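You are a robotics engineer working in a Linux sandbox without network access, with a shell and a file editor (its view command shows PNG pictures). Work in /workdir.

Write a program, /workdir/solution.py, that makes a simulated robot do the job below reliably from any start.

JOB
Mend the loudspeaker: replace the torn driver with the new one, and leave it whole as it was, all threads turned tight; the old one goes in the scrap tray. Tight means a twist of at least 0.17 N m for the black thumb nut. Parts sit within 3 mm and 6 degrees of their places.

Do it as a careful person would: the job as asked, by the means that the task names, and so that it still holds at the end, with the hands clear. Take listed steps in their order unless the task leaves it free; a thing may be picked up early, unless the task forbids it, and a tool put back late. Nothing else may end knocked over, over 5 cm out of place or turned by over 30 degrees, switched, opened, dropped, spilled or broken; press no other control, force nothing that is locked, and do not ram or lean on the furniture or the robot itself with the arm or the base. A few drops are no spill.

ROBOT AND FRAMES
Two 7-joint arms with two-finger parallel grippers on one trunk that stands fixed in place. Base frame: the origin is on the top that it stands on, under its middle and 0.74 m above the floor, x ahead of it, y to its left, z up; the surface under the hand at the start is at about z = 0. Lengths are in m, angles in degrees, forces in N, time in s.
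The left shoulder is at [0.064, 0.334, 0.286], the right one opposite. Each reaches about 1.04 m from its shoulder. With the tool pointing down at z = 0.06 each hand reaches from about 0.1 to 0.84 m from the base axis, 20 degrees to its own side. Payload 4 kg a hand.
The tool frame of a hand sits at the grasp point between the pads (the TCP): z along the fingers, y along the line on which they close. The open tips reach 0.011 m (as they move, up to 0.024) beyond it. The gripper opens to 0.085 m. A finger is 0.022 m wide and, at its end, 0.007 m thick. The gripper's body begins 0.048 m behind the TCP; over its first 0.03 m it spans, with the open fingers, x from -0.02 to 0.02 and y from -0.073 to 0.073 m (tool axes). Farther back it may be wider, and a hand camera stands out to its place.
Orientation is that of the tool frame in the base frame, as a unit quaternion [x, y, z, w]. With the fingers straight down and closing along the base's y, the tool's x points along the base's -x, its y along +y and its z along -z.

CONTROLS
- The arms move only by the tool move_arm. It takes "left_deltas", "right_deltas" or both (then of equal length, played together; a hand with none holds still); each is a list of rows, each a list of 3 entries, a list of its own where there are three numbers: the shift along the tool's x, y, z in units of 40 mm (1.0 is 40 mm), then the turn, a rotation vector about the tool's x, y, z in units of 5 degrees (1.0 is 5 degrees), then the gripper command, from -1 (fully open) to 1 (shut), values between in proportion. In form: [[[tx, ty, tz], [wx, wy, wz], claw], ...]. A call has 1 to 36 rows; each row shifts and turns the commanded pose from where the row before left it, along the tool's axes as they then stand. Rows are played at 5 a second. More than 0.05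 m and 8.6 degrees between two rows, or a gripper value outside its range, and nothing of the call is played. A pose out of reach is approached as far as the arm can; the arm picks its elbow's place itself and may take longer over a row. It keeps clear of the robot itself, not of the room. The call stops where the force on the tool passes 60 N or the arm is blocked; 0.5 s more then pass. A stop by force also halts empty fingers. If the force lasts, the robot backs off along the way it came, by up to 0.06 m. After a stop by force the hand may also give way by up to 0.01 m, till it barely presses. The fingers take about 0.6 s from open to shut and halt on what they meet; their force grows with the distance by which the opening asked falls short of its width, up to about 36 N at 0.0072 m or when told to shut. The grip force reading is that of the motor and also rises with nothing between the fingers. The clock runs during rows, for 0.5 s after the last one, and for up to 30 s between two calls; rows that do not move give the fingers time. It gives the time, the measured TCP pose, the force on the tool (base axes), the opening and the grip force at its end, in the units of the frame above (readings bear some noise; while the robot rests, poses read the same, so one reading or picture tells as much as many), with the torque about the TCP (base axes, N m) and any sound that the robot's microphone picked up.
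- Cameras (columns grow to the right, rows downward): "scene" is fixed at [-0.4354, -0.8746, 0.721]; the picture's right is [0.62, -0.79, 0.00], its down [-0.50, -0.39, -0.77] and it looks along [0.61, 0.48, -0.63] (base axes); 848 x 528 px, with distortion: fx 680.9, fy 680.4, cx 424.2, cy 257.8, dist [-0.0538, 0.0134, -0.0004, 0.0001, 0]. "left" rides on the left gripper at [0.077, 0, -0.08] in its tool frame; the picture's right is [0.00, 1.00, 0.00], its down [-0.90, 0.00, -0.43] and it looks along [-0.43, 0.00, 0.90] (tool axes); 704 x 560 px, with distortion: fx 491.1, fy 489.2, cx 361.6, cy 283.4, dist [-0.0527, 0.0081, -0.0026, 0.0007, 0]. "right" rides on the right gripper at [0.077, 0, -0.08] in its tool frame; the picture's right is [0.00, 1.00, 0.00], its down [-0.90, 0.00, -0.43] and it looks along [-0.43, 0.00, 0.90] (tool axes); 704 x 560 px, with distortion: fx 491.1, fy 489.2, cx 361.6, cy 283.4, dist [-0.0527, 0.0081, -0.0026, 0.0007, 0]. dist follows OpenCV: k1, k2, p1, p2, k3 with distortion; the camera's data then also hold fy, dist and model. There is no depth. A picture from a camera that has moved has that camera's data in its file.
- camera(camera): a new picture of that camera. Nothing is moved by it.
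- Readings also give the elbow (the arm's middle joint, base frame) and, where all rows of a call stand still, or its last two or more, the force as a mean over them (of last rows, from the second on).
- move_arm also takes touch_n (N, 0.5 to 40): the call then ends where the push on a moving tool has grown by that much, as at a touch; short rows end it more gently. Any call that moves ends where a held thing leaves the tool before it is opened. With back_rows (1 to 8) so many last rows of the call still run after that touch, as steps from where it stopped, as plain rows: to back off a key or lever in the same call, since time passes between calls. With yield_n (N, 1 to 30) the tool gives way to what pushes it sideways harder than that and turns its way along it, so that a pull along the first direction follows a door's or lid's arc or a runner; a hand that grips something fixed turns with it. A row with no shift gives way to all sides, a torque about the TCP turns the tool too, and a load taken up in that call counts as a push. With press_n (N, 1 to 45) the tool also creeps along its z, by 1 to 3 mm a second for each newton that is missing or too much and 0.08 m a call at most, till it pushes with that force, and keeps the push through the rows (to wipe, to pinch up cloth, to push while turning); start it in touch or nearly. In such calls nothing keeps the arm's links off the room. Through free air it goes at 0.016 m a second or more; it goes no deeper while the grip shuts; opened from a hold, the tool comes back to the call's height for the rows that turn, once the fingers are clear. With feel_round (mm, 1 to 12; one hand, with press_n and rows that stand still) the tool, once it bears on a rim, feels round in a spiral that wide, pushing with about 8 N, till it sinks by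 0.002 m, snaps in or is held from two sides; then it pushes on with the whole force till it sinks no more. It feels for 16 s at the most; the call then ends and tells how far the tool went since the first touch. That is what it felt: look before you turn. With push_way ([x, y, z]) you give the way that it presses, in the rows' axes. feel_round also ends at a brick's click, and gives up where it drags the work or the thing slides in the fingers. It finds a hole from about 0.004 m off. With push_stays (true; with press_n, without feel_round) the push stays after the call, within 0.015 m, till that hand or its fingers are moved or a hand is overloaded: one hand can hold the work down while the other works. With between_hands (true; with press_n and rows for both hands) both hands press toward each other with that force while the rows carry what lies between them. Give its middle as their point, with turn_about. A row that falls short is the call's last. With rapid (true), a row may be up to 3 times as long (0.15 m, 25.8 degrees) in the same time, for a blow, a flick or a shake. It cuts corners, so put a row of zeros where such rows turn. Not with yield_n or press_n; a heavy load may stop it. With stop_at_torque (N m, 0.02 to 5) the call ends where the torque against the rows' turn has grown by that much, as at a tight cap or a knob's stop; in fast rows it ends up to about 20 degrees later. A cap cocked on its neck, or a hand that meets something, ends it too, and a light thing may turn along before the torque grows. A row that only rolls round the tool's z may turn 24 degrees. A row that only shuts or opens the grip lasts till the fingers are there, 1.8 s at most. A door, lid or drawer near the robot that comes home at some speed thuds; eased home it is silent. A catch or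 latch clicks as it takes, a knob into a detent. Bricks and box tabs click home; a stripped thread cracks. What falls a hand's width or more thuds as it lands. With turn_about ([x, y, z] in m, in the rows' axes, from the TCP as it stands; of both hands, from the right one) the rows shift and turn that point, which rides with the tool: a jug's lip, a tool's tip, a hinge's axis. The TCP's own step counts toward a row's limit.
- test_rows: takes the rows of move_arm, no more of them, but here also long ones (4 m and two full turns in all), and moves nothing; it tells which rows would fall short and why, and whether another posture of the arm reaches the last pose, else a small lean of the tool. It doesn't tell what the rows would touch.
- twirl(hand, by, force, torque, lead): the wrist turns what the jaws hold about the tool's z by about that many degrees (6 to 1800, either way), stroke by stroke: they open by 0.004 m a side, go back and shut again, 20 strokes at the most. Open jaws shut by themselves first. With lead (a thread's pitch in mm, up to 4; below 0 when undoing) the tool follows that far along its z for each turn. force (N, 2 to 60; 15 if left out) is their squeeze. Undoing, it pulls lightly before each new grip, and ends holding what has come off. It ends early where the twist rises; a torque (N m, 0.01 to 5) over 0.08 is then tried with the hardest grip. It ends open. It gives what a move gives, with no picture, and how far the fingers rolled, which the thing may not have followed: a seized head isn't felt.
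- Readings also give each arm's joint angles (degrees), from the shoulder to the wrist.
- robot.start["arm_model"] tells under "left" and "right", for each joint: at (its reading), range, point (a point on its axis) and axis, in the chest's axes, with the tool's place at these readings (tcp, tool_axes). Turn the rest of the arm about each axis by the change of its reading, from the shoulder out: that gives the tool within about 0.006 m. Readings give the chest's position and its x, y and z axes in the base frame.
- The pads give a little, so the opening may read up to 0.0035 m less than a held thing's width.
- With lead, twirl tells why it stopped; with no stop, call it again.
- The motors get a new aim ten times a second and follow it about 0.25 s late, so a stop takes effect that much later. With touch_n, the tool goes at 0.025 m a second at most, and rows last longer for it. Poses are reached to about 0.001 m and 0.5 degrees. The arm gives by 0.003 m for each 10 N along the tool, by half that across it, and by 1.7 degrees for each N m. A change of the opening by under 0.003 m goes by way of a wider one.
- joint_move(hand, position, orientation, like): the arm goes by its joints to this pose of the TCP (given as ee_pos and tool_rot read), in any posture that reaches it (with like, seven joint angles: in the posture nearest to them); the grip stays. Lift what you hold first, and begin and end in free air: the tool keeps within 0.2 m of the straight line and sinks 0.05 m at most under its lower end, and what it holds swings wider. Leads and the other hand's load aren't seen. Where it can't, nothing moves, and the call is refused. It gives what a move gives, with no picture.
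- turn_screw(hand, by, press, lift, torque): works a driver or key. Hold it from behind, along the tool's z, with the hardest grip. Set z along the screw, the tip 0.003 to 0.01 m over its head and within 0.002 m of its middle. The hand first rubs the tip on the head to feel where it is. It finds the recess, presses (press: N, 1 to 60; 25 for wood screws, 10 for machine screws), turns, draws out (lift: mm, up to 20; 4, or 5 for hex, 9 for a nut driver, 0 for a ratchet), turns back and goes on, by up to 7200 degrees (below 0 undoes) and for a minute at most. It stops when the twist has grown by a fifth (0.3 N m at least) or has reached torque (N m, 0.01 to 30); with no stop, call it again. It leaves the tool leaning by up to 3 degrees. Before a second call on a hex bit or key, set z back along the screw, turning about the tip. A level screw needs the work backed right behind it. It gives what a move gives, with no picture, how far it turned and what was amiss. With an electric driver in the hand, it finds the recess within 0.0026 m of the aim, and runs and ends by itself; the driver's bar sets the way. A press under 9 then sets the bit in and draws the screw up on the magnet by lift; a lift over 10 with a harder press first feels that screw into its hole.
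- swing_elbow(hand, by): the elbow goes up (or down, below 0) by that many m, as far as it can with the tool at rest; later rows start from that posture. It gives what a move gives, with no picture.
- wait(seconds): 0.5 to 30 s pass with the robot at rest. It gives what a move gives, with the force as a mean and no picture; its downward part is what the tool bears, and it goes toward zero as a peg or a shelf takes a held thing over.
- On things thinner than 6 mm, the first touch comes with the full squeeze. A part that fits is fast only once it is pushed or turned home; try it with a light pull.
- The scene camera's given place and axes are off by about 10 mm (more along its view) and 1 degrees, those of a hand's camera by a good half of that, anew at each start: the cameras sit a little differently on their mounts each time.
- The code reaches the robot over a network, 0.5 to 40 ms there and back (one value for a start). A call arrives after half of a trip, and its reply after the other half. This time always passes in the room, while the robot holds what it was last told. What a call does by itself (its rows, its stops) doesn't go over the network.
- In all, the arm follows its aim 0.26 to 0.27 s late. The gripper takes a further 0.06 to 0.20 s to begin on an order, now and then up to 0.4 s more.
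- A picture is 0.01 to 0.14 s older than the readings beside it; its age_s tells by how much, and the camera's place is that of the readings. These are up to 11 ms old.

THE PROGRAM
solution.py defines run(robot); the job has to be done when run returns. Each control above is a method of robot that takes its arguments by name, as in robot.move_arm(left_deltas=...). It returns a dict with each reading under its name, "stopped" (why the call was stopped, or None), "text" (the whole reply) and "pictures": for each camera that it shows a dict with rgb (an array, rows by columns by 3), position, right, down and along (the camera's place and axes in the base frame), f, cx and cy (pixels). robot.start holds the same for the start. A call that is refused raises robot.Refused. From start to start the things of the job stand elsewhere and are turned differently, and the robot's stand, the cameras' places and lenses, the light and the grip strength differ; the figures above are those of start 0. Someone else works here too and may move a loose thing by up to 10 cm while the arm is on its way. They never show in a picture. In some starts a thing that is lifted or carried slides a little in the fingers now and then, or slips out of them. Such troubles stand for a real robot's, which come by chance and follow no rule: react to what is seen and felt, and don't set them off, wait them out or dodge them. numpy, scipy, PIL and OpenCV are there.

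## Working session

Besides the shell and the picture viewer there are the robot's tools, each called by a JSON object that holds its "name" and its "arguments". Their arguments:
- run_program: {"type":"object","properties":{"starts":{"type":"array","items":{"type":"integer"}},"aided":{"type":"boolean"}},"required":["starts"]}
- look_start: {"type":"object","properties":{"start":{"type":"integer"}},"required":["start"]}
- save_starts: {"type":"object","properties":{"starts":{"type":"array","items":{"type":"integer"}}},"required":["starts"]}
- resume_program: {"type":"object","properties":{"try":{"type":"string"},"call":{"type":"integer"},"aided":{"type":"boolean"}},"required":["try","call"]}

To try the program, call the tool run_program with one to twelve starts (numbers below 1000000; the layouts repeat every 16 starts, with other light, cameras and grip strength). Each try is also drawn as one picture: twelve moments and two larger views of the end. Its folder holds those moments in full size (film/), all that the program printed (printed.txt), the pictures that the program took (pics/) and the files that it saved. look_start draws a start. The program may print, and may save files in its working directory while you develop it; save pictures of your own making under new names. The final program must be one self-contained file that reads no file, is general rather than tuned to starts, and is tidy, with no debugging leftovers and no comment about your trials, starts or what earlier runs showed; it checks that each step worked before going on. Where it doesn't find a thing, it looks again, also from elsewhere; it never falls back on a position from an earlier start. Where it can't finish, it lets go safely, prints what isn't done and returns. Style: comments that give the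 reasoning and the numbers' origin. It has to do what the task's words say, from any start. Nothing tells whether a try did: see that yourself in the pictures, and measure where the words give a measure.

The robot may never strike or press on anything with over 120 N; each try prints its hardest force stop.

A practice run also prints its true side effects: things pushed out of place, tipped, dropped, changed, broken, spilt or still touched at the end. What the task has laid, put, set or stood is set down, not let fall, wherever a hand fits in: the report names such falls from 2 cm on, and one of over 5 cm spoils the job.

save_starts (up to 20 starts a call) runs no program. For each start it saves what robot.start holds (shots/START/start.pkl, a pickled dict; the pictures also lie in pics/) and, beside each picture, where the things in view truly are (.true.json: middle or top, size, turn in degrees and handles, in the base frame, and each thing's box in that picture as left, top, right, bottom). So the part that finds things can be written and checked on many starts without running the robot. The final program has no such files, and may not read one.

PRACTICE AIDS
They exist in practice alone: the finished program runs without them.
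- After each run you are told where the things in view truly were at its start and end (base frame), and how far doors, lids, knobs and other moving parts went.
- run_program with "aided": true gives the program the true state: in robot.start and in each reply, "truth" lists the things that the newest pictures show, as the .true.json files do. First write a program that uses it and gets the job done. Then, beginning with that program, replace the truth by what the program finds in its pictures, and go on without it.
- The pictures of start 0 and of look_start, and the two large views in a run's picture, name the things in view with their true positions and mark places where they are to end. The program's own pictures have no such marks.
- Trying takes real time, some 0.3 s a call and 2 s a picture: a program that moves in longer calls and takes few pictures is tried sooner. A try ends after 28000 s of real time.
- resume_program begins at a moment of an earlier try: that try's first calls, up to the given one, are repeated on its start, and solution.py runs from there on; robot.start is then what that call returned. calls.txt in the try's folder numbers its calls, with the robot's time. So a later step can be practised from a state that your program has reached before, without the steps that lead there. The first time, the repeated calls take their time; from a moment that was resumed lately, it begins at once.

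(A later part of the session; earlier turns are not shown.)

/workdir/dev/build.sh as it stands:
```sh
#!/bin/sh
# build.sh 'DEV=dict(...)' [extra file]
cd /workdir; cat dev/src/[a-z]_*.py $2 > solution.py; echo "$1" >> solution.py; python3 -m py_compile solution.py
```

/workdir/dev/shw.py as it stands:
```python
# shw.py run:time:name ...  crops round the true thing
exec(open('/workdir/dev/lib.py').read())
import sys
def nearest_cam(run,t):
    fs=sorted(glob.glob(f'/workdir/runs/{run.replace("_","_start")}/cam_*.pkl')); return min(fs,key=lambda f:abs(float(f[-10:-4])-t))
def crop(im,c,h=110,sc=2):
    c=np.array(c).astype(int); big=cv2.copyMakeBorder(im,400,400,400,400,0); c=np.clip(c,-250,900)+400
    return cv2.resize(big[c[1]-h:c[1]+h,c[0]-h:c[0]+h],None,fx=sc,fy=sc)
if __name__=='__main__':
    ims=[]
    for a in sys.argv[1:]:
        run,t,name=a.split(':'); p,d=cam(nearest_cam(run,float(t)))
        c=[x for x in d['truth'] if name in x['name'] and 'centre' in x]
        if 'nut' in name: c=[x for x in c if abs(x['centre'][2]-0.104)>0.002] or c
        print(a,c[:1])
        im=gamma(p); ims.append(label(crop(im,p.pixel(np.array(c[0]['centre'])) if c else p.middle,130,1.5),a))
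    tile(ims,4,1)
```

```bash
cd /workdir && sed -n 261,501p dev/src/g_job.py
```

```text
        def go():
            tried = YAWS[::4] if where is ON_TABLE else yaws
            if hold.kind is GRILLE and where is IN_PLACE:
                tried = [self.bench.cabinet[2] - hold.turn]
            cost, pose, foot = self.best_placing(arm, hold, self.goals(hold.part, where), tried)
            if np.isinf(cost):
                raise NoWay(f"{hold.part.name} cannot be set down {where} in this grip")
            self.travel(arm, hold.hover(pose, foot), [pose])
            foot, yaw = self.aim(arm, where, foot, pose[3])
            if where is IN_PLACE:
                return self.seat(arm, foot, yaw)
            pose = arm.unwound(hold.poses(foot, yaw))[0]
            doubt = 0.003 + hold.sunk if hold.sure else 0.015
            arm.move(raised(pose, doubt + 0.005), step=0.015)
            if arm.creep(pose[2] - doubt - 0.003) and arm.place[2] < pose[2] + doubt:
                return foot
            self.bench.shunned.append(foot)
            arm.move(hold.hover(pose, foot), step=0.01)
            raise Replan("the part does not rest where it should")
        return persist(go)

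    def let_go(self, arm, foot, mounted):
        part, turn = arm.hold.part, arm.hold.turn
        part.foot, part.yaw, part.mounted = foot, arm.measured()[3] + turn, mounted
        arm.hold = None
        self.bench.refresh()

    def put(self, arm, where):
        """Set the held part down, let go, and see that it is there."""
        hold, part = arm.hold, arm.hold.part
        foot = self.lower(arm, where)
        self.let_go(arm, foot, where is IN_PLACE)
        arm.grip(part.kind.width + SPARE)
        arm.move(hold.hover(arm.pose, foot), step=0.01)
        picture = self.look(arm)
        if part.mounted and self.see_cabinet(picture):
            foot = part.foot
        seen = not part.kind.lean and self.see_part(picture, part)    # one that leans may roll on
        if where is IN_PLACE and not (seen and length(part.foot - foot) < 0.002):
            raise Trouble(f"{part.name} is not seen {where}")
        if not seen:
            self.find_part(part, foot)
        if where is IN_TRAY and self.bench.ground(part.foot) != TRAY_FLOOR:
            raise Trouble(f"{part.name} is not seen {where}")

    def holder(self, part):
        return next((arm for arm in self.arms if arm.hold and arm.hold.part is part), None)

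    def bring(self, part, where):
        """Take a part somewhere, by way of the table if no one grip will do for both ends."""
        choices = [(arm, tilt) for tilt in TILTS for arm in self.arms]
        for _ in range(4):
            self.locate(part)
            if where is ON_TABLE and part.foot is not None and part.foot[2] == 0:
                return
            try:
                self.put(self.holder(part) or self.pick(part, where, choices), where)
                if where is not ON_TABLE:
                    return
            except NoWay:
                if part.foot is not None:
                    self.bench.shunned.append(part.foot)
                self.put(self.holder(part) or self.pick(part, ON_TABLE, choices), ON_TABLE)
        raise NoWay(f"no grip brings {part.name} {where}")

    # ---- the nuts

    def sweep(self, arm, hold, yaw):
        """The poses that take the hand round a nut to some yaw."""
        count = int(abs(yaw - arm.pose[3]) / (ROW_TURN + 0.1)) + 1
        return hold.poses(hold.part.foot, np.linspace(arm.pose[3], yaw, count + 1)[1:])

    def stroke(self, arm, hold, yaw, **options):
        """Turn a gripped nut till the hand has some yaw; True if a torque ended the stroke."""
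        nut, before = hold.part, arm.measured()[3]
        poses = self.sweep(arm, hold, yaw)
        poses[:, 2] = arm.pose[2] + PITCH * (poses[:, 3] - arm.pose[3]) / 360
        stopped = arm.play([arm.pose, *poses], **options)
        nut.undone += arm.measured()[3] - before
        # The hand gives way to the nut, but not without end, or it would walk the cabinet away.
        if abs(arm.torque) < 0.06:
            seen = self.bench.in_cabinet(nut.socket)
            nut.foot[:2] = np.clip(nut.foot + 0.3 * (arm.place - arm.pose[:3]), seen - 0.001, seen + 0.001)[:2]
        return stopped

    def regrip(self, arm, hold, yaw):
        """Let go of a nut, turn the hand to some yaw, and grip the nut again."""
        arm.grip(NUT.width + 0.008)
        arm.move(*self.sweep(arm, hold, yaw))
        self.shut(arm, hold.part)

    def grip_nut(self, nut):
        """Grip a nut on its stud; returns the arm, the hold and the yaws at a stroke's ends."""
        def go():
            arm, hold, yaws, easiest = self.plan_turning(nut, self.turning_choices())
            self.ready(arm)
            pose = hold.poses(nut.foot, easiest)[0]
            self.travel(arm, hold.hover(pose, nut.foot), [pose])
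            low, high = self.stroke_ends(arm, hold, yaws)
            if high - low < SHORTEST:
                arm.refuse([pose], "the hand cannot turn there")
            self.close_in(arm, hold, easiest)
            return arm, hold, low, high
        arm, *rest = persist(go)
        self.shut(arm, nut)
        return arm, *rest

    def spin_off(self, arm, hold, low, high):
        """Seen from above, a nut comes off as the yaw grows. Past its thread it only spins."""
        nut = hold.part
        while nut.undone < (NUT_TURNS + 4) * 360:
            self.stroke(arm, hold, high)
            if nut.undone > NUT_TURNS * 360 + 120 and self.take_up(arm, hold):
                return
            self.regrip(arm, hold, low)
        nut.undone = NUT_TURNS * 360
        raise Trouble(f"{nut.name} does not come off")

    def unscrew(self, nut):
        self.locate(nut)
        if nut.mounted:
            self.spin_off(*self.grip_nut(nut))
        self.bring(nut, ON_TABLE)

    def spin_on(self, arm, hold, low, high):
        """Turn a gripped nut till it is tight; False if it never gets so, or does far too soon.

        Long strokes take it to 60 degrees before its seat. There its torque grows by 0.006 N m
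        a degree, so from then on the steps are as short as the torque that is missing asks.
        Weak fingers slip over the knurl before TIGHT. The readings then fall between the
        torque's peaks, so the longer that goes on, the less they need to be over ASKED."""
        nut, twist, most, past = hold.part, 0.0, 0.0, 0.0
        while most < np.interp(past, (40, 60, 200), (TIGHT, ASKED + 0.025, ASKED + 0.01)):
            if nut.undone < -2 * 360:
                return False
            if arm.pose[3] - low < 4:
                self.regrip(arm, hold, high)
            by, before = np.clip((TIGHT + 0.03 - twist) / 0.01, 4, 24), nut.undone
            if nut.undone - 60 > by and twist < 0.1:
                stopped = self.stroke(arm, hold, max(arm.pose[3] - nut.undone + 60, low), stop_at_torque=0.25)
            else:
                stopped = self.stroke(arm, hold, max(arm.pose[3] - by, low))
            past += (before - nut.undone) * (most > 0.12)
            twist = 0.1 if stopped else arm.twist()
            most = max(most, twist)
        return nut.undone + past < 360

    def set_on(self, nut):
        """Put a nut on its stud and keep hold of it; returns the same as grip_nut."""
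        arm = self.holder(nut)
        if not arm:
            if nut.foot[2] > 0:
                self.bring(nut, ON_TABLE)
            arm, hold, *_ = self.plan_turning(nut, self.turning_choices())
            self.pick(nut, IN_PLACE, [(arm, hold.tilt)])
        try:
            _, hold, yaws, _ = self.plan_turning(nut, [(arm, arm.hold.tilt)])
            foot = self.lower(arm, IN_PLACE, yaws[len(yaws) // 3:])
        except NoWay:
            self.put(arm, ON_TABLE)
            raise
        held = arm.hold
        self.let_go(arm, foot, True)
        nut.undone = NUT_TURNS * 360
        low, high = self.stroke_ends(arm, hold, yaws)
        # The first stroke is made before the fingers let go, so that the thread has the nut.
        self.stroke(arm, held, low, stop_at_torque=0.25)
        if high - low < SHORTEST:
            raise Trouble(f"the hand cannot turn {nut.name} in this grip")
        self.regrip(arm, hold, high)
        return arm, hold, low, high

    def screw_on(self, nut):
        self.locate(nut)
        nut.undone = min(nut.undone, NUT_TURNS * 360)
        arm, hold, low, high = self.grip_nut(nut) if nut.mounted else self.set_on(nut)
        if not self.spin_on(arm, hold, low, high):
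            turned, nut.undone = NUT_TURNS * 360 - nut.undone, max(nut.undone, 0)
            self.regrip(arm, hold, low)
            self.spin_off(arm, hold, low, high)
            raise Trouble(f"{nut.name} was not tight on its seat after {turned:.0f} degrees")
        arm.grip(NUT.width + SPARE)
        self.rise(arm, arm.pose[2] + 0.035)

    # ---- all in order

    def recover(self, height=0.2):
        """Open the fingers that carry nothing, so that they lift nothing, and draw back."""
        for arm in self.arms:
            if arm.hold and (arm.hold.part.mounted or not arm.grips(arm.hold.kind)):
                arm.hold.part.last, arm.hold = arm.place, None
            if not arm.hold and arm.opening == 0:
                arm.grip(min(arm.width + SPARE, FULL_OPENING))
            arm.raise_elbow(0.1)
            self.rise(arm, height)

    def steps(self):
        bench = self.bench
        return [("find the things", self.survey),
                *((f"take off {nut.name}", partial(self.unscrew, nut)) for nut in bench.nuts),
                *((f"put {part.name} {where}", partial(self.bring, part, where)) for part, where in (
                    (bench.grille, ON_TABLE), (bench.ring, ON_TABLE), (bench.torn, IN_TRAY),
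                    (bench.new, IN_PLACE), (bench.ring, IN_PLACE), (bench.grille, IN_PLACE))),
                *((f"screw on {nut.name}", partial(self.screw_on, nut)) for nut in bench.nuts)]

    def mend(self):
        steps = self.steps()
        for number, (name, step) in enumerate(steps):
            if not self.attempt(name, step):
                print("Not done:", "; ".join(name for name, _ in steps[number:]))
                break
        else:
            print("The loudspeaker is mended.")
        self.attempt("take the hands away", self.stand_back)

    def attempt(self, name, step):
        """Try a step till it works, or till the same trouble has come three times in a row."""
        troubles = []
        while len(troubles) < 8 and (len(troubles) < 3 or len(set(troubles[-3:])) > 1):
            for arm in self.arms:
                arm.refused.clear()
            try:
                if troubles:
                    self.recover()
                step()
                return True
            except (Trouble, self.robot.Refused) as trouble:
                print(f"Trying to {name}: {trouble}")
                troubles.append(str(trouble))
        return False

    def stand_back(self):
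        self.recover()
        for arm in self.arms:
            if arm.hold:
                self.put(arm, ON_TABLE)
        self.recover(0.26)


def run(robot):
    Job(robot).mend()
```

```bash
cd /workdir && cat dev/src/z_dev.py dev/p5.py; (time python3 dev/stub.py 0 0 1 2 3 4 5 6 7 > /tmp/stubA.txt 2>&1) 2> /tmp/tA.txt & (python3 dev/stub.py 0 8 9 10 11 12 13 14 15 > /tmp/stubB.txt 2>&1) ; wait; cat /tmp/stubA.txt /tmp/stubB.txt | grep -e layout -e sim -e Trying -e Error | cut -c1-160
```

```text
# ================================================================ dev wrapper
import pickle, time, traceback, os, json, glob, builtins
np.set_printoptions(precision=3, suppress=True, linewidth=200)
LOG = open('log.txt', 'w')
ST = dict(t=0, calls=0, pics=0, truth=[], cpu=time.process_time())
def log(*a): builtins.print('%6.1f' % ST['t'], *a, file=LOG, flush=True)
def print(*a): log('PRINT', *a); builtins.print('%.0f' % ST['t'], *a)
def P(p): return '(%.1f %.1f %.1f y%.1f t%.1f)' % (*(p[:3] * 1000), *p[3:])
def mm(v): return None if v is None else np.round(np.array(v) * 1000, 1)
class Spy:
    def __init__(s, robot): s.r = robot; s.start = robot.start; s.Refused = robot.Refused
    def __getattr__(s, name):
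        def call(**k):
            ST['calls'] += 1
            if ST['t'] > DEV.get('limit', 4500): raise RuntimeError('dev time limit')
            try: rep = getattr(s.r, name)(**k)
            except s.Refused as e: log('REFUSED', name, e); raise
            ST['t'] = rep.get('time_s', ST['t'])
            if name == 'camera':
                ST['pics'] += 1; ST['truth'] = rep.get('truth', [])
            snd = [v for kk, v in rep.items() if ('sound' in kk or 'heard' in kk) and v]
            if snd: log('SOUND', snd)
            if name == 'test_rows' and 'every row' not in rep['text']: log('   test:', rep['text'][-400:].replace('\n', ' | '))
            if name == 'swing_elbow': log('   swing', k['hand'], np.round(rep[k['hand'] + '_joint angles']))
            if name == 'move_arm':
                side = 'left' if 'left_deltas' in k else 'right'; ST['stop'] = rep['stopped']
                if rep['stopped'] and 'asked' not in rep['stopped'] and 'feel_round' not in k: log('   STOP', rep['stopped'], rep[side + '_ee_pos'], rep[side + '_ft_force'], rep[side + '_gripper_width'])
                ex = [l for l in rep['text'].split('\n') if not l.startswith(('left_', 'right_', 'chest', 'time_s', 'stopped')) and 'joints allow' not in l and l.strip()]
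                if ex: log('   text', ex)
                if length(np.array(rep[side + '_ft_force'])) > 9: log('   FORCE', rep[side + '_ft_force'], rep[side + '_ee_pos'])
            return rep
        return call
NAMES = {'nut': 'black thumb nut', 'grille': 'round grille', 'ring': 'red spacer ring', 'torn': 'torn driver', 'new': 'new driver'}
def true_of(name, near):
    key = next((v for k, v in NAMES.items() if k in name), name)
    c = [t for t in ST['truth'] if key in t['name'] and 'centre' in t]
    if not c or near is None: return None
    t = min(c, key=lambda t: length(np.array(t['centre'][:2]) - near[:2]))
    ft = np.r_[t['centre'][:2], t['foot_top_z'][0]]
    if 'grille' in key: ft[:2] -= spin(t['yaw'])[:2, :2] @ [0, 0.0092 * np.cos(np.radians(t['tilt']))]
    if 'cabinet' in key: ft[:2] += spin(t['yaw'])[:2, :2] @ [0, 0.0067]
    return ft, t['yaw'], t['tilt']
def err(name, foot, yaw=None):
    t = true_of(name, foot)
    return '' if t is None else ' | err %s yaw %s tilt %s' % (mm(foot - t[0]), t[1] if yaw is None else '%.1f' % wrap(yaw - t[1]), t[2])
def spy(cls, name, text):
    old = getattr(cls, name)
    def new(s, *a, **k):
        r = old(s, *a, **k)
        try:
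            t = text(s, r, *a, **k)
            if t is not None: log(' ', name, t)
        except Exception: log('LOGFAIL', name, traceback.format_exc())
        return r
    setattr(cls, name, new)
def keep(s, pic, arm):
    pickle.dump(dict(pic={**pic.data, 'rgb': cv2.imencode('.png', pic.data['rgb'])[1]}, hidden=np.packbits(pic.hidden), mount=arm.mount, p=arm.place, R=arm.axes, w=arm.width, tone=arm.tone, truth=ST['truth'],
                     hold=arm.hold and (arm.hold.foot, arm.hold.tilt, arm.hold.turn, arm.hold.part.name, arm.hold.kind.lean)), open('cam_%06.1f.pkl' % ST['t'], 'wb'))
_fit = fit
def fit(*a, **k):
    r = _fit(*a, **k); ST['shares'] = '[%.2f]' % r[1]; return r
_init = Replan.__init__
Replan.__init__ = lambda s, *a: (log('   replan:', *a), _init(s, *a))[1]
NoWay.__init__ = lambda s, *a: (log('   noway:', *a), _init(s, *a))[1]
spy(Scout, 'look', keep)
spy(Scout, 'hints', lambda s, r, thing: [mm(x) for x in r])
spy(Pilot, 'drive', lambda s, r, arm, way, onward=(): f"{arm.side} {P(way[-1])} top {max(w[2] for w in way):.2f} q {np.round(arm.joints[:3])} elb {length(arm.elbow - arm.links(arm.pose[None])[0, 1]):.2f}")
spy(Scout, 'see_cabinet', lambda s, r, p: f"{r} {ST['shares']} {mm(s.bench.cabinet[:2])} {s.bench.cabinet[2]:.2f}" + err('cabinet', np.r_[s.bench.cabinet[:2], 0], s.bench.cabinet[2]))
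spy(Scout, 'find_cabinet', lambda s, r: f"{ST['shares']} {s.bench.cabinet} tone {s.busy.tone:.3f}" + err('cabinet', np.r_[s.bench.cabinet[:2], 0], s.bench.cabinet[2]))
spy(Scout, 'see_tray', lambda s, r, p: f"{r} {ST['shares']} {s.bench.tray}" + err('scrap tray', np.r_[s.bench.tray[:2], 0], s.bench.tray[2]))
spy(Scout, 'spot_tray', lambda s, r, p, t: f"{ST['shares']} {s.bench.tray}" + err('scrap tray', np.r_[s.bench.tray[:2], 0], s.bench.tray[2]) if r else None)
spy(Scout, 'see_part', lambda s, r, p, part: f"{part.name} {r} {ST['shares']} {mm(part.foot)}" + err(part.name, part.foot, part.yaw if part.kind is GRILLE else None))
spy(Scout, 'find_part', lambda s, r, part, near: f"{part.name} lean {part.kind.lean} yaw {part.yaw:.0f} {mm(part.foot)}" + err(part.name, part.foot))
spy(Scout, 'examine', lambda s, r, part, spot: f"{r} {mm(spot)}" + err(part.name, spot))
_ff = fit_fallen
def fit_fallen(*a):
    r = list(_ff(*a)); b = sorted(r, key=lambda x: -x[2])
    log('   fallen', mm(a[2]), ['%.2f l%d z%.0f' % (x[2], x[3].lean, x[0][2] * 1000) for x in b[:1] + [x for x in b if abs(x[3].lean - b[0][3].lean) > 20][:1]]); return r
spy(Scout, 'likely', lambda s, r, p, t, part, *a: f"{part.name} {[(round(float(v), 2), mm(x).tolist()) for v, x in sorted(r, key=lambda l: -l[0])[:3]]}" if r else None)
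spy(Scout, 'see_hold', lambda s, r, arm, p: f"{arm.hold.part.name} {arm.hold.sure} {ST['shares']} sunk {arm.hold.sunk*1000:.1f} foot-plan {mm(arm.hold.foot - Hold.planned(arm.hold.part, arm.pose[4]).foot)} dtilt {arm.hold.tilt - arm.pose[4]:.1f} w {arm.width}" + err(arm.hold.part.name, arm.place + arm.axes @ arm.hold.foot))
spy(Scout, 'calibrate', lambda s, r, arm: f"{arm.side} {mm(arm.mount[:3])} {np.degrees(arm.mount[3:])} n {ST.get('n')} rms {ST.get('rms'):.2f}")
_ls = least_squares
def least_squares(*a, **k):
    r = _ls(*a, **k); ST['rms'] = r.fun.std(); ST['n'] = len(r.fun) // 2; return r
spy(Arm, 'creep', lambda s, r, z, *a: f"{r} to {z*1000:.1f} at {P(s.measured())} f {s.force}")
spy(Job, 'plan_pick', lambda s, r, part, where, ch: f"{part.name} {where} {r[0].side} {P(r[2])} {P(r[3])} lean {part.kind.lean:.0f}->{r[5].lean:.0f}")
spy(Job, 'plan_turning', lambda s, r, nut, ch: f"{nut.name} {r[0].side} tilt {r[1].tilt:.1f} {r[2][0]:.0f}..{r[2][-1]:.0f} at {r[3]:.0f}")
spy(Job, 'stroke_ends', lambda s, r, *a: np.round(r))
spy(Arm, 'feel_round', lambda s, r: f"{P(s.measured())} {ST.get('stop')}")
spy(Arm, 'untwist', lambda s, r: np.round(s.joints))
spy(Arm, 'twist', lambda s, r: f"{r:.3f}" if r > 0.07 else None)
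spy(Job, 'spin_on', lambda s, r, arm, hold, *a: f"{r} {hold.part.undone:.0f}")
spy(Job, 'stroke', lambda s, r, arm, hold, *a, **k: f"{r} {hold.part.undone:.0f} off {mm(arm.place - arm.pose[:3])} f {arm.force} q3 {arm.joints[2]:.0f} w {arm.width}" if r or DEV.get('strokes') else None)
spy(Job, 'shut', lambda s, r, arm, part: f"{part.name} w {arm.width}" if part.kind.lean else None)
_drive = Pilot.drive
def drive(s, arm, way, onward=()):
    rng = ST.setdefault('rng', np.random.default_rng(int(s.robot.start['pictures']['scene']['f'] * 1000)))
    key = (ST.get('step'), arm.hold and arm.hold.part.name)
    if arm.hold and DEV.get('drop') and key not in ST.setdefault('dropped', set()):
        ST['dropped'].add(key)
        if rng.random() < DEV['drop']:
            arm.move(*way[:rng.integers(1, len(way))])
            if DEV.get('lift'): s.rise(arm, arm.pose[2] + rng.choice(DEV['lift']))
            log('INJECT DROP', arm.hold.part.name, mm(arm.place + arm.axes @ arm.hold.foot))
            arm.grip(arm.width + 0.012); arm.grip(0)
            raise Dropped('it left the fingers (injected)')
    return _drive(s, arm, way, onward)
Pilot.drive = drive
def save(job, k):
    b = job.bench
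    pickle.dump(dict(k=k, calls=ST['calls'], bench={n: getattr(b, n) for n in ('cabinet', 'tray', 'shunned', 'open_spots', 'covered', 'steepest')}, empty=np.packbits(b.empty),
                     parts=[(p.mounted, p.foot, p.yaw, p.undone) for p in b.parts], arms=[(a.mount, a.tone, a.opening) for a in job.arms], busy=job.busy and job.busy.side,
                     where=[a.place for a in job.arms]), open('state_%02d.pkl' % k, 'wb'))
def restore(job, d):
    b = job.bench; b.__dict__.update(d['bench']); b.empty = np.unpackbits(d['empty'])[:b.empty.size].reshape(b.empty.shape) > 0
    for p, v in zip(b.parts, d['parts']): p.mounted, p.foot, p.yaw, p.undone = v
    for a, v in zip(job.arms, d['arms']): a.mount, a.tone, a.opening = v
    job.busy = next((a for a in job.arms if a.side == d['busy']), None); b.refresh()
def run(robot):
    job = Job(Spy(robot)); steps = job.steps(); first = 0; ST['t'] = robot.start['time_s']
    if DEV.get('state'):
        ds = [pickle.load(open(f, 'rb')) for f in glob.glob(DEV['state'])]
        d = min(ds, key=lambda d: sum(length(a.place - w) for a, w in zip(job.arms, d['where']))); restore(job, d); first = d['k']
    def wrapped(k, name, step):
        def go():
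            ST['step'] = k; log('STEP', k, name, 'calls', ST['calls'], 'cpu %.0f' % (time.process_time() - ST['cpu'])); save(job, k)
            step()
        return name, go
    chosen = []
    for k, s in enumerate(steps):
        if k >= first and k in DEV.get('steps', range(99)):
            chosen += [wrapped(k, *s)] + [('extra %d' % k, partial(f, job)) for f in DEV.get('after', {}).get(k, [])]
    job.steps = lambda: chosen + ([('probe', lambda: probe(job))] if DEV.get('probe') else [])
    try: job.mend()
    except Exception: log(traceback.format_exc()); builtins.print(traceback.format_exc()[-600:])
    save(job, 99); log('END calls', ST['calls'], 'pics', ST['pics'], 'cpu %.0f' % (time.process_time() - ST['cpu']))
def tosser(name, where=ON_TABLE):
    def toss(job):
        part = job.bench.nuts[0] if name == 'nut' else getattr(job.bench, name)
        log('TOSS', name); t0 = ST['t']; limit = DEV.get('limit', 4500); DEV['limit'] = min(limit, t0 + 800)
        try:
            arm = job.pick(part, ON_TABLE, [(a, t) for a in job.arms for t in (-36,)])
            def go():
                feet, cost = job.bench.spots(GRILLE); yaws = YAWS[::3]
                for tilt in (72, 66, 60, 48, 36):
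                    poses = arm.unwound(np.c_[np.repeat(feet, len(yaws), 0) + UP * 0.07, np.tile(yaws, len(feet)), np.full(len(feet) * len(yaws), tilt)])
                    c = job.cost(arm, poses, arm.width) + 2 * np.repeat(cost, len(yaws))
                    if c.min() < 25: break
                job.travel(arm, poses[c.argmin()])
            persist(go)
            log('INJECT DROP', part.name, 'lean %.0f' % (arm.pose[4] - arm.hold.tilt), mm(arm.place))
            arm.grip(min(arm.width + 0.025, FULL_OPENING)); arm.hold = None; part.last = arm.place; job.recover()
            log('TOSSED', name, job.attempt('mend toss', partial(job.bring, part, where)), '%.0f s' % (ST['t'] - t0))
        except (Trouble, RuntimeError) as e:
            log('TOSSED', name, 'failed', e)
        DEV['limit'] = limit
        job.stand_back() if any(a.hold for a in job.arms) else job.recover()
    return toss
def recheck(job):
    for nut in job.bench.nuts[:2]:
        arm, hold, low, high = job.grip_nut(nut)
        if arm.pose[3] - low < 16: job.regrip(arm, hold, high)
        out = []; y0 = arm.measured()[3]
        for k in range(6):
            job.robot.camera(camera=arm.side); t = true_of('nut', nut.foot)
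            rs = []
            for _ in range(8): arm.read(job.robot.wait(seconds=0.5)); rs.append(arm.torque)
            out.append('%.1f:%.3f:%s' % (y0 - arm.measured()[3], np.mean(rs), t and t[1]))
            job.stroke(arm, hold, arm.pose[3] - 2)
        log('RECHECK', nut.name, ' '.join(out))
        arm.grip(NUT.width + SPARE); job.rise(arm, arm.pose[2] + 0.035)
layout 0
  sim 1395 cpu 9
layout 1
  sim 1426 cpu 13
layout 2
  sim 1382 cpu 14
layout 3
  sim 1399 cpu 14
layout 4
  sim 1354 cpu 14
layout 5
  sim 1328 cpu 13
layout 6
  sim 1366 cpu 15
layout 7
  sim 1451 cpu 16
layout 8
  sim 1346 cpu 11
layout 9
  sim 1376 cpu 14
layout 10
  sim 1408 cpu 13
layout 11
  sim 1453 cpu 14
layout 12
  sim 1396 cpu 14
layout 13
  sim 1378 cpu 14
layout 14
  sim 1413 cpu 15
layout 15
  sim 1391 cpu 14
```

```bash
cd /workdir && cat dev/gri.py; (timeout 500 python3 dev/gri.py 022_202 grille 1013 1100 2>&1 | cut -c1-200 | tail -25) & (timeout 500 python3 dev/gri.py 022_192 ring 1160 1340 2>&1 | cut -c1-200 | tail -25 > /tmp/g2.txt); wait; echo; cat /tmp/g2.txt
```

```text
# replay likely/examine for grille or ring: gri.py run name t0 t1
exec(open('/workdir/dev/shw.py').read().split("if __name__")[0])
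class S(Scout):
    def __init__(s): pass
    def view(s,*a):
        p,c=s.q.pop(0); return type('A',(),dict(tone=c['tone']))(),p
s=S(); a,name,t0,t1=sys.argv[1:5]; t0,t1=float(t0),float(t1)
d0=f'/workdir/runs/{a.replace("_","_start")}'; fs=sorted(glob.glob(d0+'/cam_*.pkl')); ts=np.array([float(f[-10:-4]) for f in fs])
d=load(d0+'/state_99.pkl'); b=s.bench=Bench(d['bench']['open_spots']); b.__dict__.update(d['bench']); b.empty=np.unpackbits(d['empty'])[:b.empty.size].reshape(b.empty.shape)>0
for p,v in zip(b.parts,d['parts']): p.mounted,p.foot,p.yaw,p.undone=v
part={'grille':b.grille,'ring':b.ring}[name]; part.handled=True; part.lose(None); b.refresh(); ims=[]
for l in open(d0+'/log.txt'):
    w=l.split()
    if len(w)<2 or w[1] not in('likely','examine') or not t0<=float(w[0])<=t1: continue
    k=np.abs(ts-float(w[0])).argmin(); t=time.time(); p,c=cam(fs[k]); x=[x for x in c['truth'] if name in x['name'] and 'centre' in x]
    if w[1]=='likely':
        r=s.likely(p,p.table(c['tone'] or cam(fs[k+1])[1]['tone']),part,p.place,0.4)
        print(w[0],[('%.2f'%v)+'*'*bool(x and length(q[:2]-x[0]['centre'][:2])<0.03) for v,q in sorted(r,key=lambda l:-l[0])[:5]],'%.1fs'%(time.time()-t))
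    else:
        spot=np.array(re.findall(r'-?[\d.]+',l.split('[')[1].split(']')[0]),float)/1000
        s.q=[cam(f) for f in fs[k-2:k+1]]; pics=[p for p,_ in s.q]; r=s.examine(part,spot)
        print(w[0],'examine',r,spot,r and (part.foot*1000,round(part.yaw),part.kind.lean),x and (x[0]['centre'],x[0]['yaw'],x[0]['tilt']),'%.1fs'%(time.time()-t))
        if r:
            for p in pics: ims.append(crop(draw(gamma(p),p,[part.kind.body],spin(part.yaw),part.foot),p.pixel(part.foot+UP*0.02),130,1.5))
        part.lose(None); part.kind=part.kind.upright
if ims: tile(ims[:12],3,1)
1033.8 ['0.88*', '0.44', '0.42', '0.41', '0.41'] 3.4s
1055.5 examine True [ 0.38 -0.62  0.  ] (array([ 382.58, -618.14,    0.  ]), 219, 180) ([0.374, -0.624, 0.012], -52.0, 180) 18.5s
1077.9 ['0.90*', '0.41', '0.40', '0.37', '0.37'] 3.3s
1083.6 ['0.86*', '0.42', '0.40', '0.39', '0.38'] 3.6s
1089.9 ['0.83*', '0.25', '0.24'] 0.9s
1093.5 ['0.92*', '0.39', '0.34', '0.30', '0.30'] 2.5s

1292.8 ['1.00*'] 0.2s
1336.8 examine True [ 0.1  -0.81  0.  ] (array([  95.09, -806.67,    0.  ]), 60, 180) ([0.095, -0.806, 0.007], 1.0, 180) 7.7s
```

```bash
cd /workdir && cp -r dev/src dev/src_023 && sh dev/build.sh 'DEV=dict(after={12:[recheck]}, limit=4000)' dev/p5.py && tail -3 solution.py && df -h /workdir | tail -1 && du -sh runs
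```

```text
        log('RECHECK', nut.name, ' '.join(out))
        arm.grip(NUT.width + SPARE); job.rise(arm, arm.pose[2] + 0.035)
DEV=dict(after={12:[recheck]}, limit=4000)
/dev/vda        252G   14G   69G  17% /
12G	runs
```

{"name": "run_program", "arguments": {"starts": [208,213,219,210,221,215,214,209,211,212,216,223], "aided": true}}

```text
start 208: the program ran to its end; ended at 1946 s after 1041 calls; force stops 0; side effects: none; picture: runs/023_start208/film.png
truly, at the start (base frame, m): loudspeaker cabinet middle [0.023, -0.55, 0.051], turned -91.0 degrees; new driver middle [0.156, -0.381, 0.019], turned -56.0 degrees; round grille middle [0.038, -0.551, 0.097], turned -91.0 degrees; black thumb nut middle [0.074, -0.551, 0.104], turned -91.0 degrees; black thumb nut middle [0.007, -0.588, 0.104], turned -91.0 degrees; black thumb nut middle [0.008, -0.512, 0.104], turned -91.0 degrees; scrap tray top [0.184, -0.562, 0.004], turned 98.0 degrees; loudspeaker leaflet middle [0.4, -0.416, 0.133], turned -97.0 degrees; scrap tray middle [0.184, -0.562, 0.013], turned 98.0 degrees; camera bracket middle [0.275, 0.18, 0.045], turned -90.0 degrees
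truly, at the end (base frame, m): loudspeaker cabinet middle [0.026, -0.545, 0.051], turned -87.0 degrees; round grille middle [0.042, -0.544, 0.097], turned -88.0 degrees; black thumb nut middle [0.077, -0.542, 0.104], turned 19.0 degrees; black thumb nut middle [0.013, -0.584, 0.104], turned -52.0 degrees; black thumb nut middle [0.01, -0.507, 0.104], turned 68.0 degrees; torn driver middle [0.184, -0.563, 0.023], turned -111.0 degrees; scrap tray top [0.184, -0.562, 0.004], turned 98.0 degrees; scrap tray middle [0.184, -0.562, 0.013], turned 98.0 degrees; camera bracket middle [0.275, 0.18, 0.045], turned -90.0 degrees; orange finger middle [0.19, 0.195, 0.037], turned -90.0 degrees; green circuit card middle [0.274, 0.255, 0.031], turned -90.0 degrees; orange finger middle [0.19, 0.265, 0.037], turned -90.0 degrees; slotted parts holder middle [0.275, 0.22, 0.012], turned -90.0 degrees; loudspeaker leaflet middle [0.4, -0.416, 0.133], turned -97.0 degrees; wrist camera middle [0.14, 0.1, 0.014], turned -90.0 degrees
1943 The loudspeaker is mended.

start 213: the program ran to its end; ended at 1101 s after 502 calls; force stops 0; side effects: none; picture: runs/023_start213/film.png
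truly, at the start (base frame, m): loudspeaker cabinet middle [0.161, 0.154, 0.051], turned 77.0 degrees; new driver middle [0.016, 0.11, 0.019], turned -139.0 degrees; round grille middle [0.146, 0.157, 0.097], turned 77.0 degrees; black thumb nut middle [0.111, 0.165, 0.104], turned 77.0 degrees; black thumb nut middle [0.184, 0.187, 0.104], turned 77.0 degrees; black thumb nut middle [0.167, 0.113, 0.104], turned 77.0 degrees; scrap tray top [0.223, 0.416, 0.004], turned -60.0 degrees; scrap tray middle [0.223, 0.416, 0.013], turned -60.0 degrees
truly, at the end (base frame, m): loudspeaker cabinet middle [0.161, 0.153, 0.051], turned 77.0 degrees; new driver middle [0.153, 0.155, 0.078], turned 97.0 degrees; red spacer ring middle [0.154, 0.154, 0.099], turned 60.0 degrees; round grille middle [0.11, -0.161, 0.012], turned 101.0 degrees; black thumb nut middle [0.219, -0.019, 0.015], turned -47.0 degrees; black thumb nut middle [0.179, 0.02, 0.015], turned -122.0 degrees; black thumb nut middle [0.22, -0.08, 0.015], turned -146.0 degrees; torn driver middle [0.225, 0.415, 0.023], turned -38.0 degrees; scrap tray top [0.223, 0.416, 0.004], turned -60.0 degrees; red end stop middle [0.22, -0.42, 0.007], turned 90.0 degrees; wrist camera middle [0.11, -0.45, 0.014], turned 90.0 degrees; scrap tray middle [0.223, 0.416, 0.013], turned -60.0 degrees; red end stop middle [0.22, -0.48, 0.007], turned 90.0 degrees; loudspeaker leaflet middle [-0.172, 0.105, 0.133], turned 91.0 degrees; rubber fingertip middle [0.14, -0.55, 0.012], turned 90.0 degrees
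938 Trying to put the torn driver in the scrap tray: it left the fingers
1098 Trying to put the grille in its place: it left the fingers
ne 2305, in go
    step()
    ~~~~^^
  File "solution.py", line 1988, in bring
    self.locate(part)
    ~~~~~~~~~~~^^^^^^
  File "solution.py", line 1867, in locate
    self.find_part(part, part.last)
    ~~~~~~~~~~~~~~^^^^^^^^^^^^^^^^^
  File "solution.py", line 2227, in new
    r = old(s, *a, **k)
  File "solution.py", line 1603, in find_part
    leads, tried = [(0.69, near)] * (part.handled and near[2] <= TRAY_FLOOR), []    # it may still be there
                   ~~~~~~~~~~~~~~~^~~~~~~~~~~~~~~~~~~~~~~~~~~~~~~~~~~~~~~~~~
TypeError: can't multiply sequence by non-int of type 'numpy.bool'

start 219: the program ran to its end; ended at 1550 s after 816 calls; force stops 0; side effects: none; picture: runs/023_start219/film.png
truly, at the start (base frame, m): loudspeaker cabinet middle [0.096, -0.167, 0.051], turned 144.0 degrees; new driver middle [0.168, 0.041, 0.019], turned 89.0 degrees; round grille middle [0.087, -0.18, 0.097], turned 144.0 degrees; black thumb nut middle [0.066, -0.208, 0.104], turned 144.0 degrees; black thumb nut middle [0.074, -0.132, 0.104], turned 144.0 degrees; black thumb nut middle [0.136, -0.177, 0.104], turned 144.0 degrees; scrap tray top [0.126, 0.169, 0.004], turned 37.0 degrees; red end stop middle [0.22, -0.62, 0.007], turned 90.0 degrees; red end stop middle [0.22, -0.68, 0.007], turned 90.0 degrees
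truly, at the end (base frame, m): loudspeaker cabinet middle [0.089, -0.173, 0.051], turned 143.0 degrees; new driver middle [0.041, -0.471, 0.022], turned -22.0 degrees; red spacer ring middle [-0.12, -0.46, 0.007], turned -51.0 degrees; round grille middle [0.178, -0.511, 0.012], turned 22.0 degrees; black thumb nut middle [0.22, -0.081, 0.015], turned -172.0 degrees; black thumb nut middle [0.241, 0.0, 0.015], turned -148.0 degrees; black thumb nut middle [0.22, -0.24, 0.015], turned -143.0 degrees; torn driver middle [0.129, 0.167, 0.023], turned 59.0 degrees; scrap tray top [0.126, 0.169, 0.004], turned 37.0 degrees; red end stop middle [0.22, -0.62, 0.007], turned 90.0 degrees; red end stop middle [0.22, -0.68, 0.007], turned 90.0 degrees; loudspeaker leaflet middle [-0.207, -0.167, 0.133], turned 95.0 degrees
1492 Trying to put the new driver in its place: no grip brings the new driver in its place
1546 Trying to put the new driver in its place: it left the fingers
ne 2305, in go
    step()
    ~~~~^^
  File "solution.py", line 1988, in bring
    self.locate(part)
    ~~~~~~~~~~~^^^^^^
  File "solution.py", line 1867, in locate
    self.find_part(part, part.last)
    ~~~~~~~~~~~~~~^^^^^^^^^^^^^^^^^
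  File "solution.py", line 2227, in new
    r = old(s, *a, **k)
  File "solution.py", line 1603, in find_part
    leads, tried = [(0.69, near)] * (part.handled and near[2] <= TRAY_FLOOR), []    # it may still be there
                   ~~~~~~~~~~~~~~~^~~~~~~~~~~~~~~~~~~~~~~~~~~~~~~~~~~~~~~~~~
TypeError: can't multiply sequence by non-int of type 'numpy.bool'

start 210: the program ran to its end; ended at 1087 s after 471 calls; force stops 0; side effects: none; picture: runs/023_start210/film.png
truly, at the start (base frame, m): loudspeaker cabinet middle [0.197, -0.237, 0.051], turned -74.0 degrees; new driver middle [0.164, -0.465, 0.019], turned -129.0 degrees; round grille middle [0.212, -0.233, 0.097], turned -74.0 degrees; black thumb nut middle [0.246, -0.223, 0.104], turned -74.0 degrees; black thumb nut middle [0.193, -0.278, 0.104], turned -74.0 degrees; black thumb nut middle [0.172, -0.205, 0.104], turned -74.0 degrees; scrap tray top [0.419, -0.443, 0.004], turned 0.0 degrees; loudspeaker leaflet middle [0.501, -0.176, 0.133], turned -39.0 degrees; scrap tray middle [0.419, -0.443, 0.013], turned 0.0 degrees
truly, at the end (base frame, m): loudspeaker cabinet middle [0.197, -0.237, 0.051], turned -74.0 degrees; new driver middle [0.171, -0.472, 0.019], turned -129.0 degrees; red spacer ring middle [0.26, -0.401, 0.007], turned -9.0 degrees; round grille middle [0.241, 0.152, 0.012], turned -169.0 degrees; black thumb nut middle [0.36, -0.3, 0.015], turned 169.0 degrees; black thumb nut middle [0.241, 0.04, 0.015], turned 15.0 degrees; black thumb nut middle [0.22, -0.039, 0.015], turned -24.0 degrees; scrap tray middle [0.419, -0.443, 0.013], turned 0.0 degrees; loudspeaker leaflet middle [0.501, -0.176, 0.133], turned -39.0 degrees
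1084 Trying to put the new driver in its place: it left the fingers
ne 2305, in go
    step()
    ~~~~^^
  File "solution.py", line 1988, in bring
    self.locate(part)
    ~~~~~~~~~~~^^^^^^
  File "solution.py", line 1867, in locate
    self.find_part(part, part.last)
    ~~~~~~~~~~~~~~^^^^^^^^^^^^^^^^^
  File "solution.py", line 2227, in new
    r = old(s, *a, **k)
  File "solution.py", line 1603, in find_part
    leads, tried = [(0.69, near)] * (part.handled and near[2] <= TRAY_FLOOR), []    # it may still be there
                   ~~~~~~~~~~~~~~~^~~~~~~~~~~~~~~~~~~~~~~~~~~~~~~~~~~~~~~~~~
TypeError: can't multiply sequence by non-int of type 'numpy.bool'

start 221: the program ran to its end; ended at 1353 s after 596 calls; force stops 0; side effects: none; picture: runs/023_start221/film.png
truly, at the start (base frame, m): loudspeaker cabinet middle [0.277, -0.279, 0.051], turned 5.0 degrees; new driver middle [0.226, -0.473, 0.019], turned -1.0 degrees; round grille middle [0.275, -0.263, 0.097], turned 5.0 degrees; black thumb nut middle [0.273, -0.228, 0.104], turned 5.0 degrees; black thumb nut middle [0.316, -0.291, 0.104], turned 5.0 degrees; black thumb nut middle [0.24, -0.297, 0.104], turned 5.0 degrees; scrap tray top [0.453, -0.452, 0.004], turned -45.0 degrees; loudspeaker leaflet middle [0.499, -0.134, 0.133], turned -30.0 degrees; scrap tray middle [0.453, -0.452, 0.013], turned -45.0 degrees
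truly, at the end (base frame, m): loudspeaker cabinet middle [0.277, -0.277, 0.051], turned 5.0 degrees; round grille middle [0.276, -0.261, 0.097], turned 5.0 degrees; black thumb nut middle [0.273, -0.226, 0.104], turned 120.0 degrees; black thumb nut middle [0.103, -0.081, 0.015], turned 59.0 degrees; torn driver middle [0.455, -0.45, 0.023], turned 50.0 degrees; scrap tray top [0.453, -0.453, 0.004], turned -45.0 degrees; loudspeaker leaflet middle [0.499, -0.134, 0.133], turned -30.0 degrees; scrap tray middle [0.453, -0.453, 0.013], turned -45.0 degrees
ion()
  File "solution.py", line 1881, in go
    self.close_in(arm, hold, take[3])
    ~~~~~~~~~~~~~^^^^^^^^^^^^^^^^^^^^
  File "solution.py", line 1820, in close_in
    self.find_part(part, part.foot)
    ~~~~~~~~~~~~~~^^^^^^^^^^^^^^^^^
  File "solution.py", line 2227, in new
    r = old(s, *a, **k)
  File "solution.py", line 1603, in find_part
    leads, tried = [(0.69, near)] * (part.handled and near[2] <= TRAY_FLOOR), []    # it may still be there
                   ~~~~~~~~~~~~~~~^~~~~~~~~~~~~~~~~~~~~~~~~~~~~~~~~~~~~~~~~~
TypeError: can't multiply sequence by non-int of type 'numpy.bool'

start 215: the program ran to its end; ended at 1997 s after 988 calls; force stops 0; side effects: none; picture: runs/023_start215/film.png
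truly, at the start (base frame, m): loudspeaker cabinet middle [0.228, -0.359, 0.051], turned -61.0 degrees; new driver middle [0.335, -0.569, 0.019], turned 21.0 degrees; round grille middle [0.242, -0.351, 0.097], turned -61.0 degrees; black thumb nut middle [0.273, -0.334, 0.104], turned -61.0 degrees; black thumb nut middle [0.234, -0.399, 0.104], turned -61.0 degrees; black thumb nut middle [0.197, -0.333, 0.104], turned -61.0 degrees; scrap tray top [0.453, -0.453, 0.004], turned -45.0 degrees; loudspeaker leaflet middle [0.405, -0.11, 0.133], turned -34.0 degrees; scrap tray middle [0.453, -0.453, 0.013], turned -45.0 degrees
truly, at the end (base frame, m): loudspeaker cabinet middle [0.233, -0.36, 0.051], turned -60.0 degrees; round grille middle [0.245, -0.353, 0.097], turned -60.0 degrees; black thumb nut middle [0.277, -0.335, 0.104], turned 57.0 degrees; black thumb nut middle [0.239, -0.401, 0.104], turned -13.0 degrees; black thumb nut middle [0.2, -0.335, 0.104], turned -83.0 degrees; torn driver middle [0.45, -0.455, 0.023], turned -59.0 degrees; scrap tray top [0.453, -0.453, 0.004], turned -45.0 degrees; loudspeaker leaflet middle [0.405, -0.11, 0.133], turned -34.0 degrees; scrap tray middle [0.453, -0.453, 0.013], turned -45.0 degrees
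1993 The loudspeaker is mended.

start 214: the program ran to its end; ended at 1947 s after 971 calls; force stops 0; side effects: none; picture: runs/023_start214/film.png
truly, at the start (base frame, m): loudspeaker cabinet middle [0.209, -0.282, 0.051], turned -52.0 degrees; new driver middle [0.23, -0.502, 0.019], turned -67.0 degrees; round grille middle [0.221, -0.273, 0.097], turned -52.0 degrees; black thumb nut middle [0.249, -0.251, 0.104], turned -52.0 degrees; black thumb nut middle [0.221, -0.322, 0.104], turned -52.0 degrees; black thumb nut middle [0.173, -0.262, 0.104], turned -52.0 degrees; scrap tray top [0.382, -0.382, 0.004], turned -45.0 degrees; loudspeaker leaflet middle [0.341, -0.016, 0.133], turned -44.0 degrees; scrap tray middle [0.382, -0.382, 0.013], turned -45.0 degrees
truly, at the end (base frame, m): loudspeaker cabinet middle [0.209, -0.282, 0.051], turned -51.0 degrees; round grille middle [0.22, -0.273, 0.097], turned -52.0 degrees; black thumb nut middle [0.249, -0.25, 0.104], turned 13.0 degrees; black thumb nut middle [0.221, -0.321, 0.104], turned 94.0 degrees; black thumb nut middle [0.173, -0.261, 0.104], turned -63.0 degrees; torn driver middle [0.385, -0.379, 0.023], turned -57.0 degrees; scrap tray top [0.382, -0.382, 0.004], turned -45.0 degrees; loudspeaker leaflet middle [0.341, -0.016, 0.133], turned -44.0 degrees; scrap tray middle [0.382, -0.382, 0.013], turned -45.0 degrees
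1944 The loudspeaker is mended.

start 209: the program ran to its end; ended at 2042 s after 1058 calls; force stops 0; side effects: none; picture: runs/023_start209/film.png
truly, at the start (base frame, m): loudspeaker cabinet middle [0.156, -0.2, 0.051], turned -98.0 degrees; new driver middle [0.291, -0.581, 0.019], turned -74.0 degrees; round grille middle [0.172, -0.202, 0.097], turned -98.0 degrees; black thumb nut middle [0.207, -0.207, 0.104], turned -98.0 degrees; black thumb nut middle [0.136, -0.235, 0.104], turned -98.0 degrees; black thumb nut middle [0.147, -0.16, 0.104], turned -98.0 degrees; scrap tray top [0.423, -0.513, 0.004], turned 22.0 degrees; scrap tray middle [0.423, -0.513, 0.013], turned 22.0 degrees; loudspeaker leaflet middle [0.518, -0.136, 0.133], turned -53.0 degrees
truly, at the end (base frame, m): loudspeaker cabinet middle [0.155, -0.201, 0.051], turned -99.0 degrees; round grille middle [0.172, -0.203, 0.097], turned -99.0 degrees; black thumb nut middle [0.206, -0.209, 0.104], turned 56.0 degrees; black thumb nut middle [0.135, -0.236, 0.104], turned -36.0 degrees; black thumb nut middle [0.147, -0.161, 0.104], turned 68.0 degrees; torn driver middle [0.421, -0.509, 0.023], turned -139.0 degrees; scrap tray top [0.423, -0.513, 0.004], turned 22.0 degrees; loudspeaker leaflet middle [0.518, -0.136, 0.133], turned -53.0 degrees
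2039 The loudspeaker is mended.

start 211: the program ran to its end; ended at 1993 s after 1004 calls; force stops 0; side effects: none; picture: runs/023_start211/film.png
truly, at the start (base frame, m): loudspeaker cabinet middle [0.207, -0.256, 0.051], turned -101.0 degrees; new driver middle [0.265, -0.481, 0.019], turned 165.0 degrees; round grille middle [0.222, -0.259, 0.097], turned -101.0 degrees; black thumb nut middle [0.257, -0.266, 0.104], turned -101.0 degrees; black thumb nut middle [0.185, -0.291, 0.104], turned -101.0 degrees; black thumb nut middle [0.199, -0.216, 0.104], turned -101.0 degrees; scrap tray top [0.407, -0.414, 0.004], turned 83.0 degrees; loudspeaker leaflet middle [0.5, -0.138, 0.133], turned -39.0 degrees; scrap tray middle [0.407, -0.414, 0.013], turned 83.0 degrees
truly, at the end (base frame, m): loudspeaker cabinet middle [0.205, -0.258, 0.051], turned -101.0 degrees; round grille middle [0.22, -0.26, 0.097], turned -101.0 degrees; black thumb nut middle [0.255, -0.267, 0.104], turned -4.0 degrees; black thumb nut middle [0.183, -0.292, 0.104], turned -17.0 degrees; black thumb nut middle [0.198, -0.218, 0.104], turned 16.0 degrees; torn driver middle [0.406, -0.414, 0.023], turned -84.0 degrees; scrap tray top [0.407, -0.414, 0.004], turned 83.0 degrees; loudspeaker leaflet middle [0.5, -0.138, 0.133], turned -39.0 degrees; scrap tray middle [0.407, -0.414, 0.013], turned 83.0 degrees
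1990 The loudspeaker is mended.

start 212: the program ran to its end; ended at 2020 s after 987 calls; force stops 0; side effects: none; picture: runs/023_start212/film.png
truly, at the start (base frame, m): loudspeaker cabinet middle [0.222, -0.246, 0.051], turned -114.0 degrees; new driver middle [0.188, -0.437, 0.019], turned 138.0 degrees; round grille middle [0.236, -0.252, 0.097], turned -114.0 degrees; black thumb nut middle [0.268, -0.266, 0.104], turned -114.0 degrees; black thumb nut middle [0.192, -0.274, 0.104], turned -114.0 degrees; black thumb nut middle [0.223, -0.205, 0.104], turned -114.0 degrees; scrap tray top [0.383, -0.399, 0.004], turned 143.0 degrees; loudspeaker leaflet middle [0.472, -0.185, 0.133], turned -46.0 degrees; scrap tray middle [0.383, -0.399, 0.013], turned 143.0 degrees
truly, at the end (base frame, m): loudspeaker cabinet middle [0.221, -0.246, 0.051], turned -119.0 degrees; round grille middle [0.236, -0.252, 0.097], turned -119.0 degrees; black thumb nut middle [0.266, -0.27, 0.104], turned 167.0 degrees; black thumb nut middle [0.19, -0.272, 0.104], turned -12.0 degrees; black thumb nut middle [0.226, -0.205, 0.104], turned -15.0 degrees; torn driver middle [0.383, -0.4, 0.023], turned -109.0 degrees; loudspeaker leaflet middle [0.472, -0.185, 0.133], turned -46.0 degrees; scrap tray middle [0.383, -0.399, 0.013], turned 143.0 degrees
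2016 The loudspeaker is mended.

start 216: the program ran to its end; ended at 1898 s after 929 calls; force stops 0; side effects: none; picture: runs/023_start216/film.png
truly, at the start (base frame, m): loudspeaker cabinet middle [0.324, -0.312, 0.051], turned -14.0 degrees; new driver middle [0.161, -0.379, 0.019], turned 30.0 degrees; round grille middle [0.328, -0.297, 0.097], turned -14.0 degrees; black thumb nut middle [0.337, -0.263, 0.104], turned -14.0 degrees; black thumb nut middle [0.357, -0.336, 0.104], turned -14.0 degrees; black thumb nut middle [0.283, -0.318, 0.104], turned -14.0 degrees; scrap tray top [0.453, -0.452, 0.004], turned -45.0 degrees; loudspeaker leaflet middle [0.499, -0.129, 0.133], turned -38.0 degrees; scrap tray middle [0.453, -0.452, 0.013], turned -45.0 degrees
truly, at the end (base frame, m): loudspeaker cabinet middle [0.32, -0.315, 0.051], turned -15.0 degrees; round grille middle [0.324, -0.299, 0.097], turned -15.0 degrees; black thumb nut middle [0.333, -0.266, 0.104], turned -129.0 degrees; black thumb nut middle [0.353, -0.339, 0.104], turned -25.0 degrees; black thumb nut middle [0.279, -0.32, 0.104], turned 161.0 degrees; torn driver middle [0.453, -0.45, 0.023], turned 52.0 degrees; scrap tray top [0.453, -0.452, 0.004], turned -45.0 degrees; loudspeaker leaflet middle [0.499, -0.129, 0.133], turned -38.0 degrees; scrap tray middle [0.453, -0.452, 0.013], turned -45.0 degrees
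1895 The loudspeaker is mended.

start 223: the program ran to its end; ended at 2004 s after 998 calls; force stops 0; side effects: none; picture: runs/023_start223/film.png
truly, at the start (base frame, m): loudspeaker cabinet middle [0.236, -0.25, 0.051], turned -98.0 degrees; new driver middle [0.374, -0.647, 0.019], turned 60.0 degrees; round grille middle [0.251, -0.252, 0.097], turned -98.0 degrees; black thumb nut middle [0.286, -0.257, 0.104], turned -98.0 degrees; black thumb nut middle [0.215, -0.285, 0.104], turned -98.0 degrees; black thumb nut middle [0.226, -0.21, 0.104], turned -98.0 degrees; scrap tray top [0.444, -0.4, 0.004], turned -154.0 degrees; loudspeaker leaflet middle [0.533, -0.177, 0.133], turned -40.0 degrees; scrap tray middle [0.444, -0.4, 0.013], turned -154.0 degrees
truly, at the end (base frame, m): loudspeaker cabinet middle [0.232, -0.251, 0.051], turned -102.0 degrees; round grille middle [0.248, -0.253, 0.097], turned -102.0 degrees; black thumb nut middle [0.282, -0.261, 0.104], turned 34.0 degrees; black thumb nut middle [0.21, -0.285, 0.104], turned 109.0 degrees; black thumb nut middle [0.226, -0.21, 0.104], turned 63.0 degrees; torn driver middle [0.444, -0.4, 0.023], turned 27.0 degrees; scrap tray top [0.444, -0.4, 0.004], turned -154.0 degrees; loudspeaker leaflet middle [0.533, -0.177, 0.133], turned -40.0 degrees; scrap tray middle [0.444, -0.4, 0.013], turned -154.0 degrees
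2001 The loudspeaker is mended.
```

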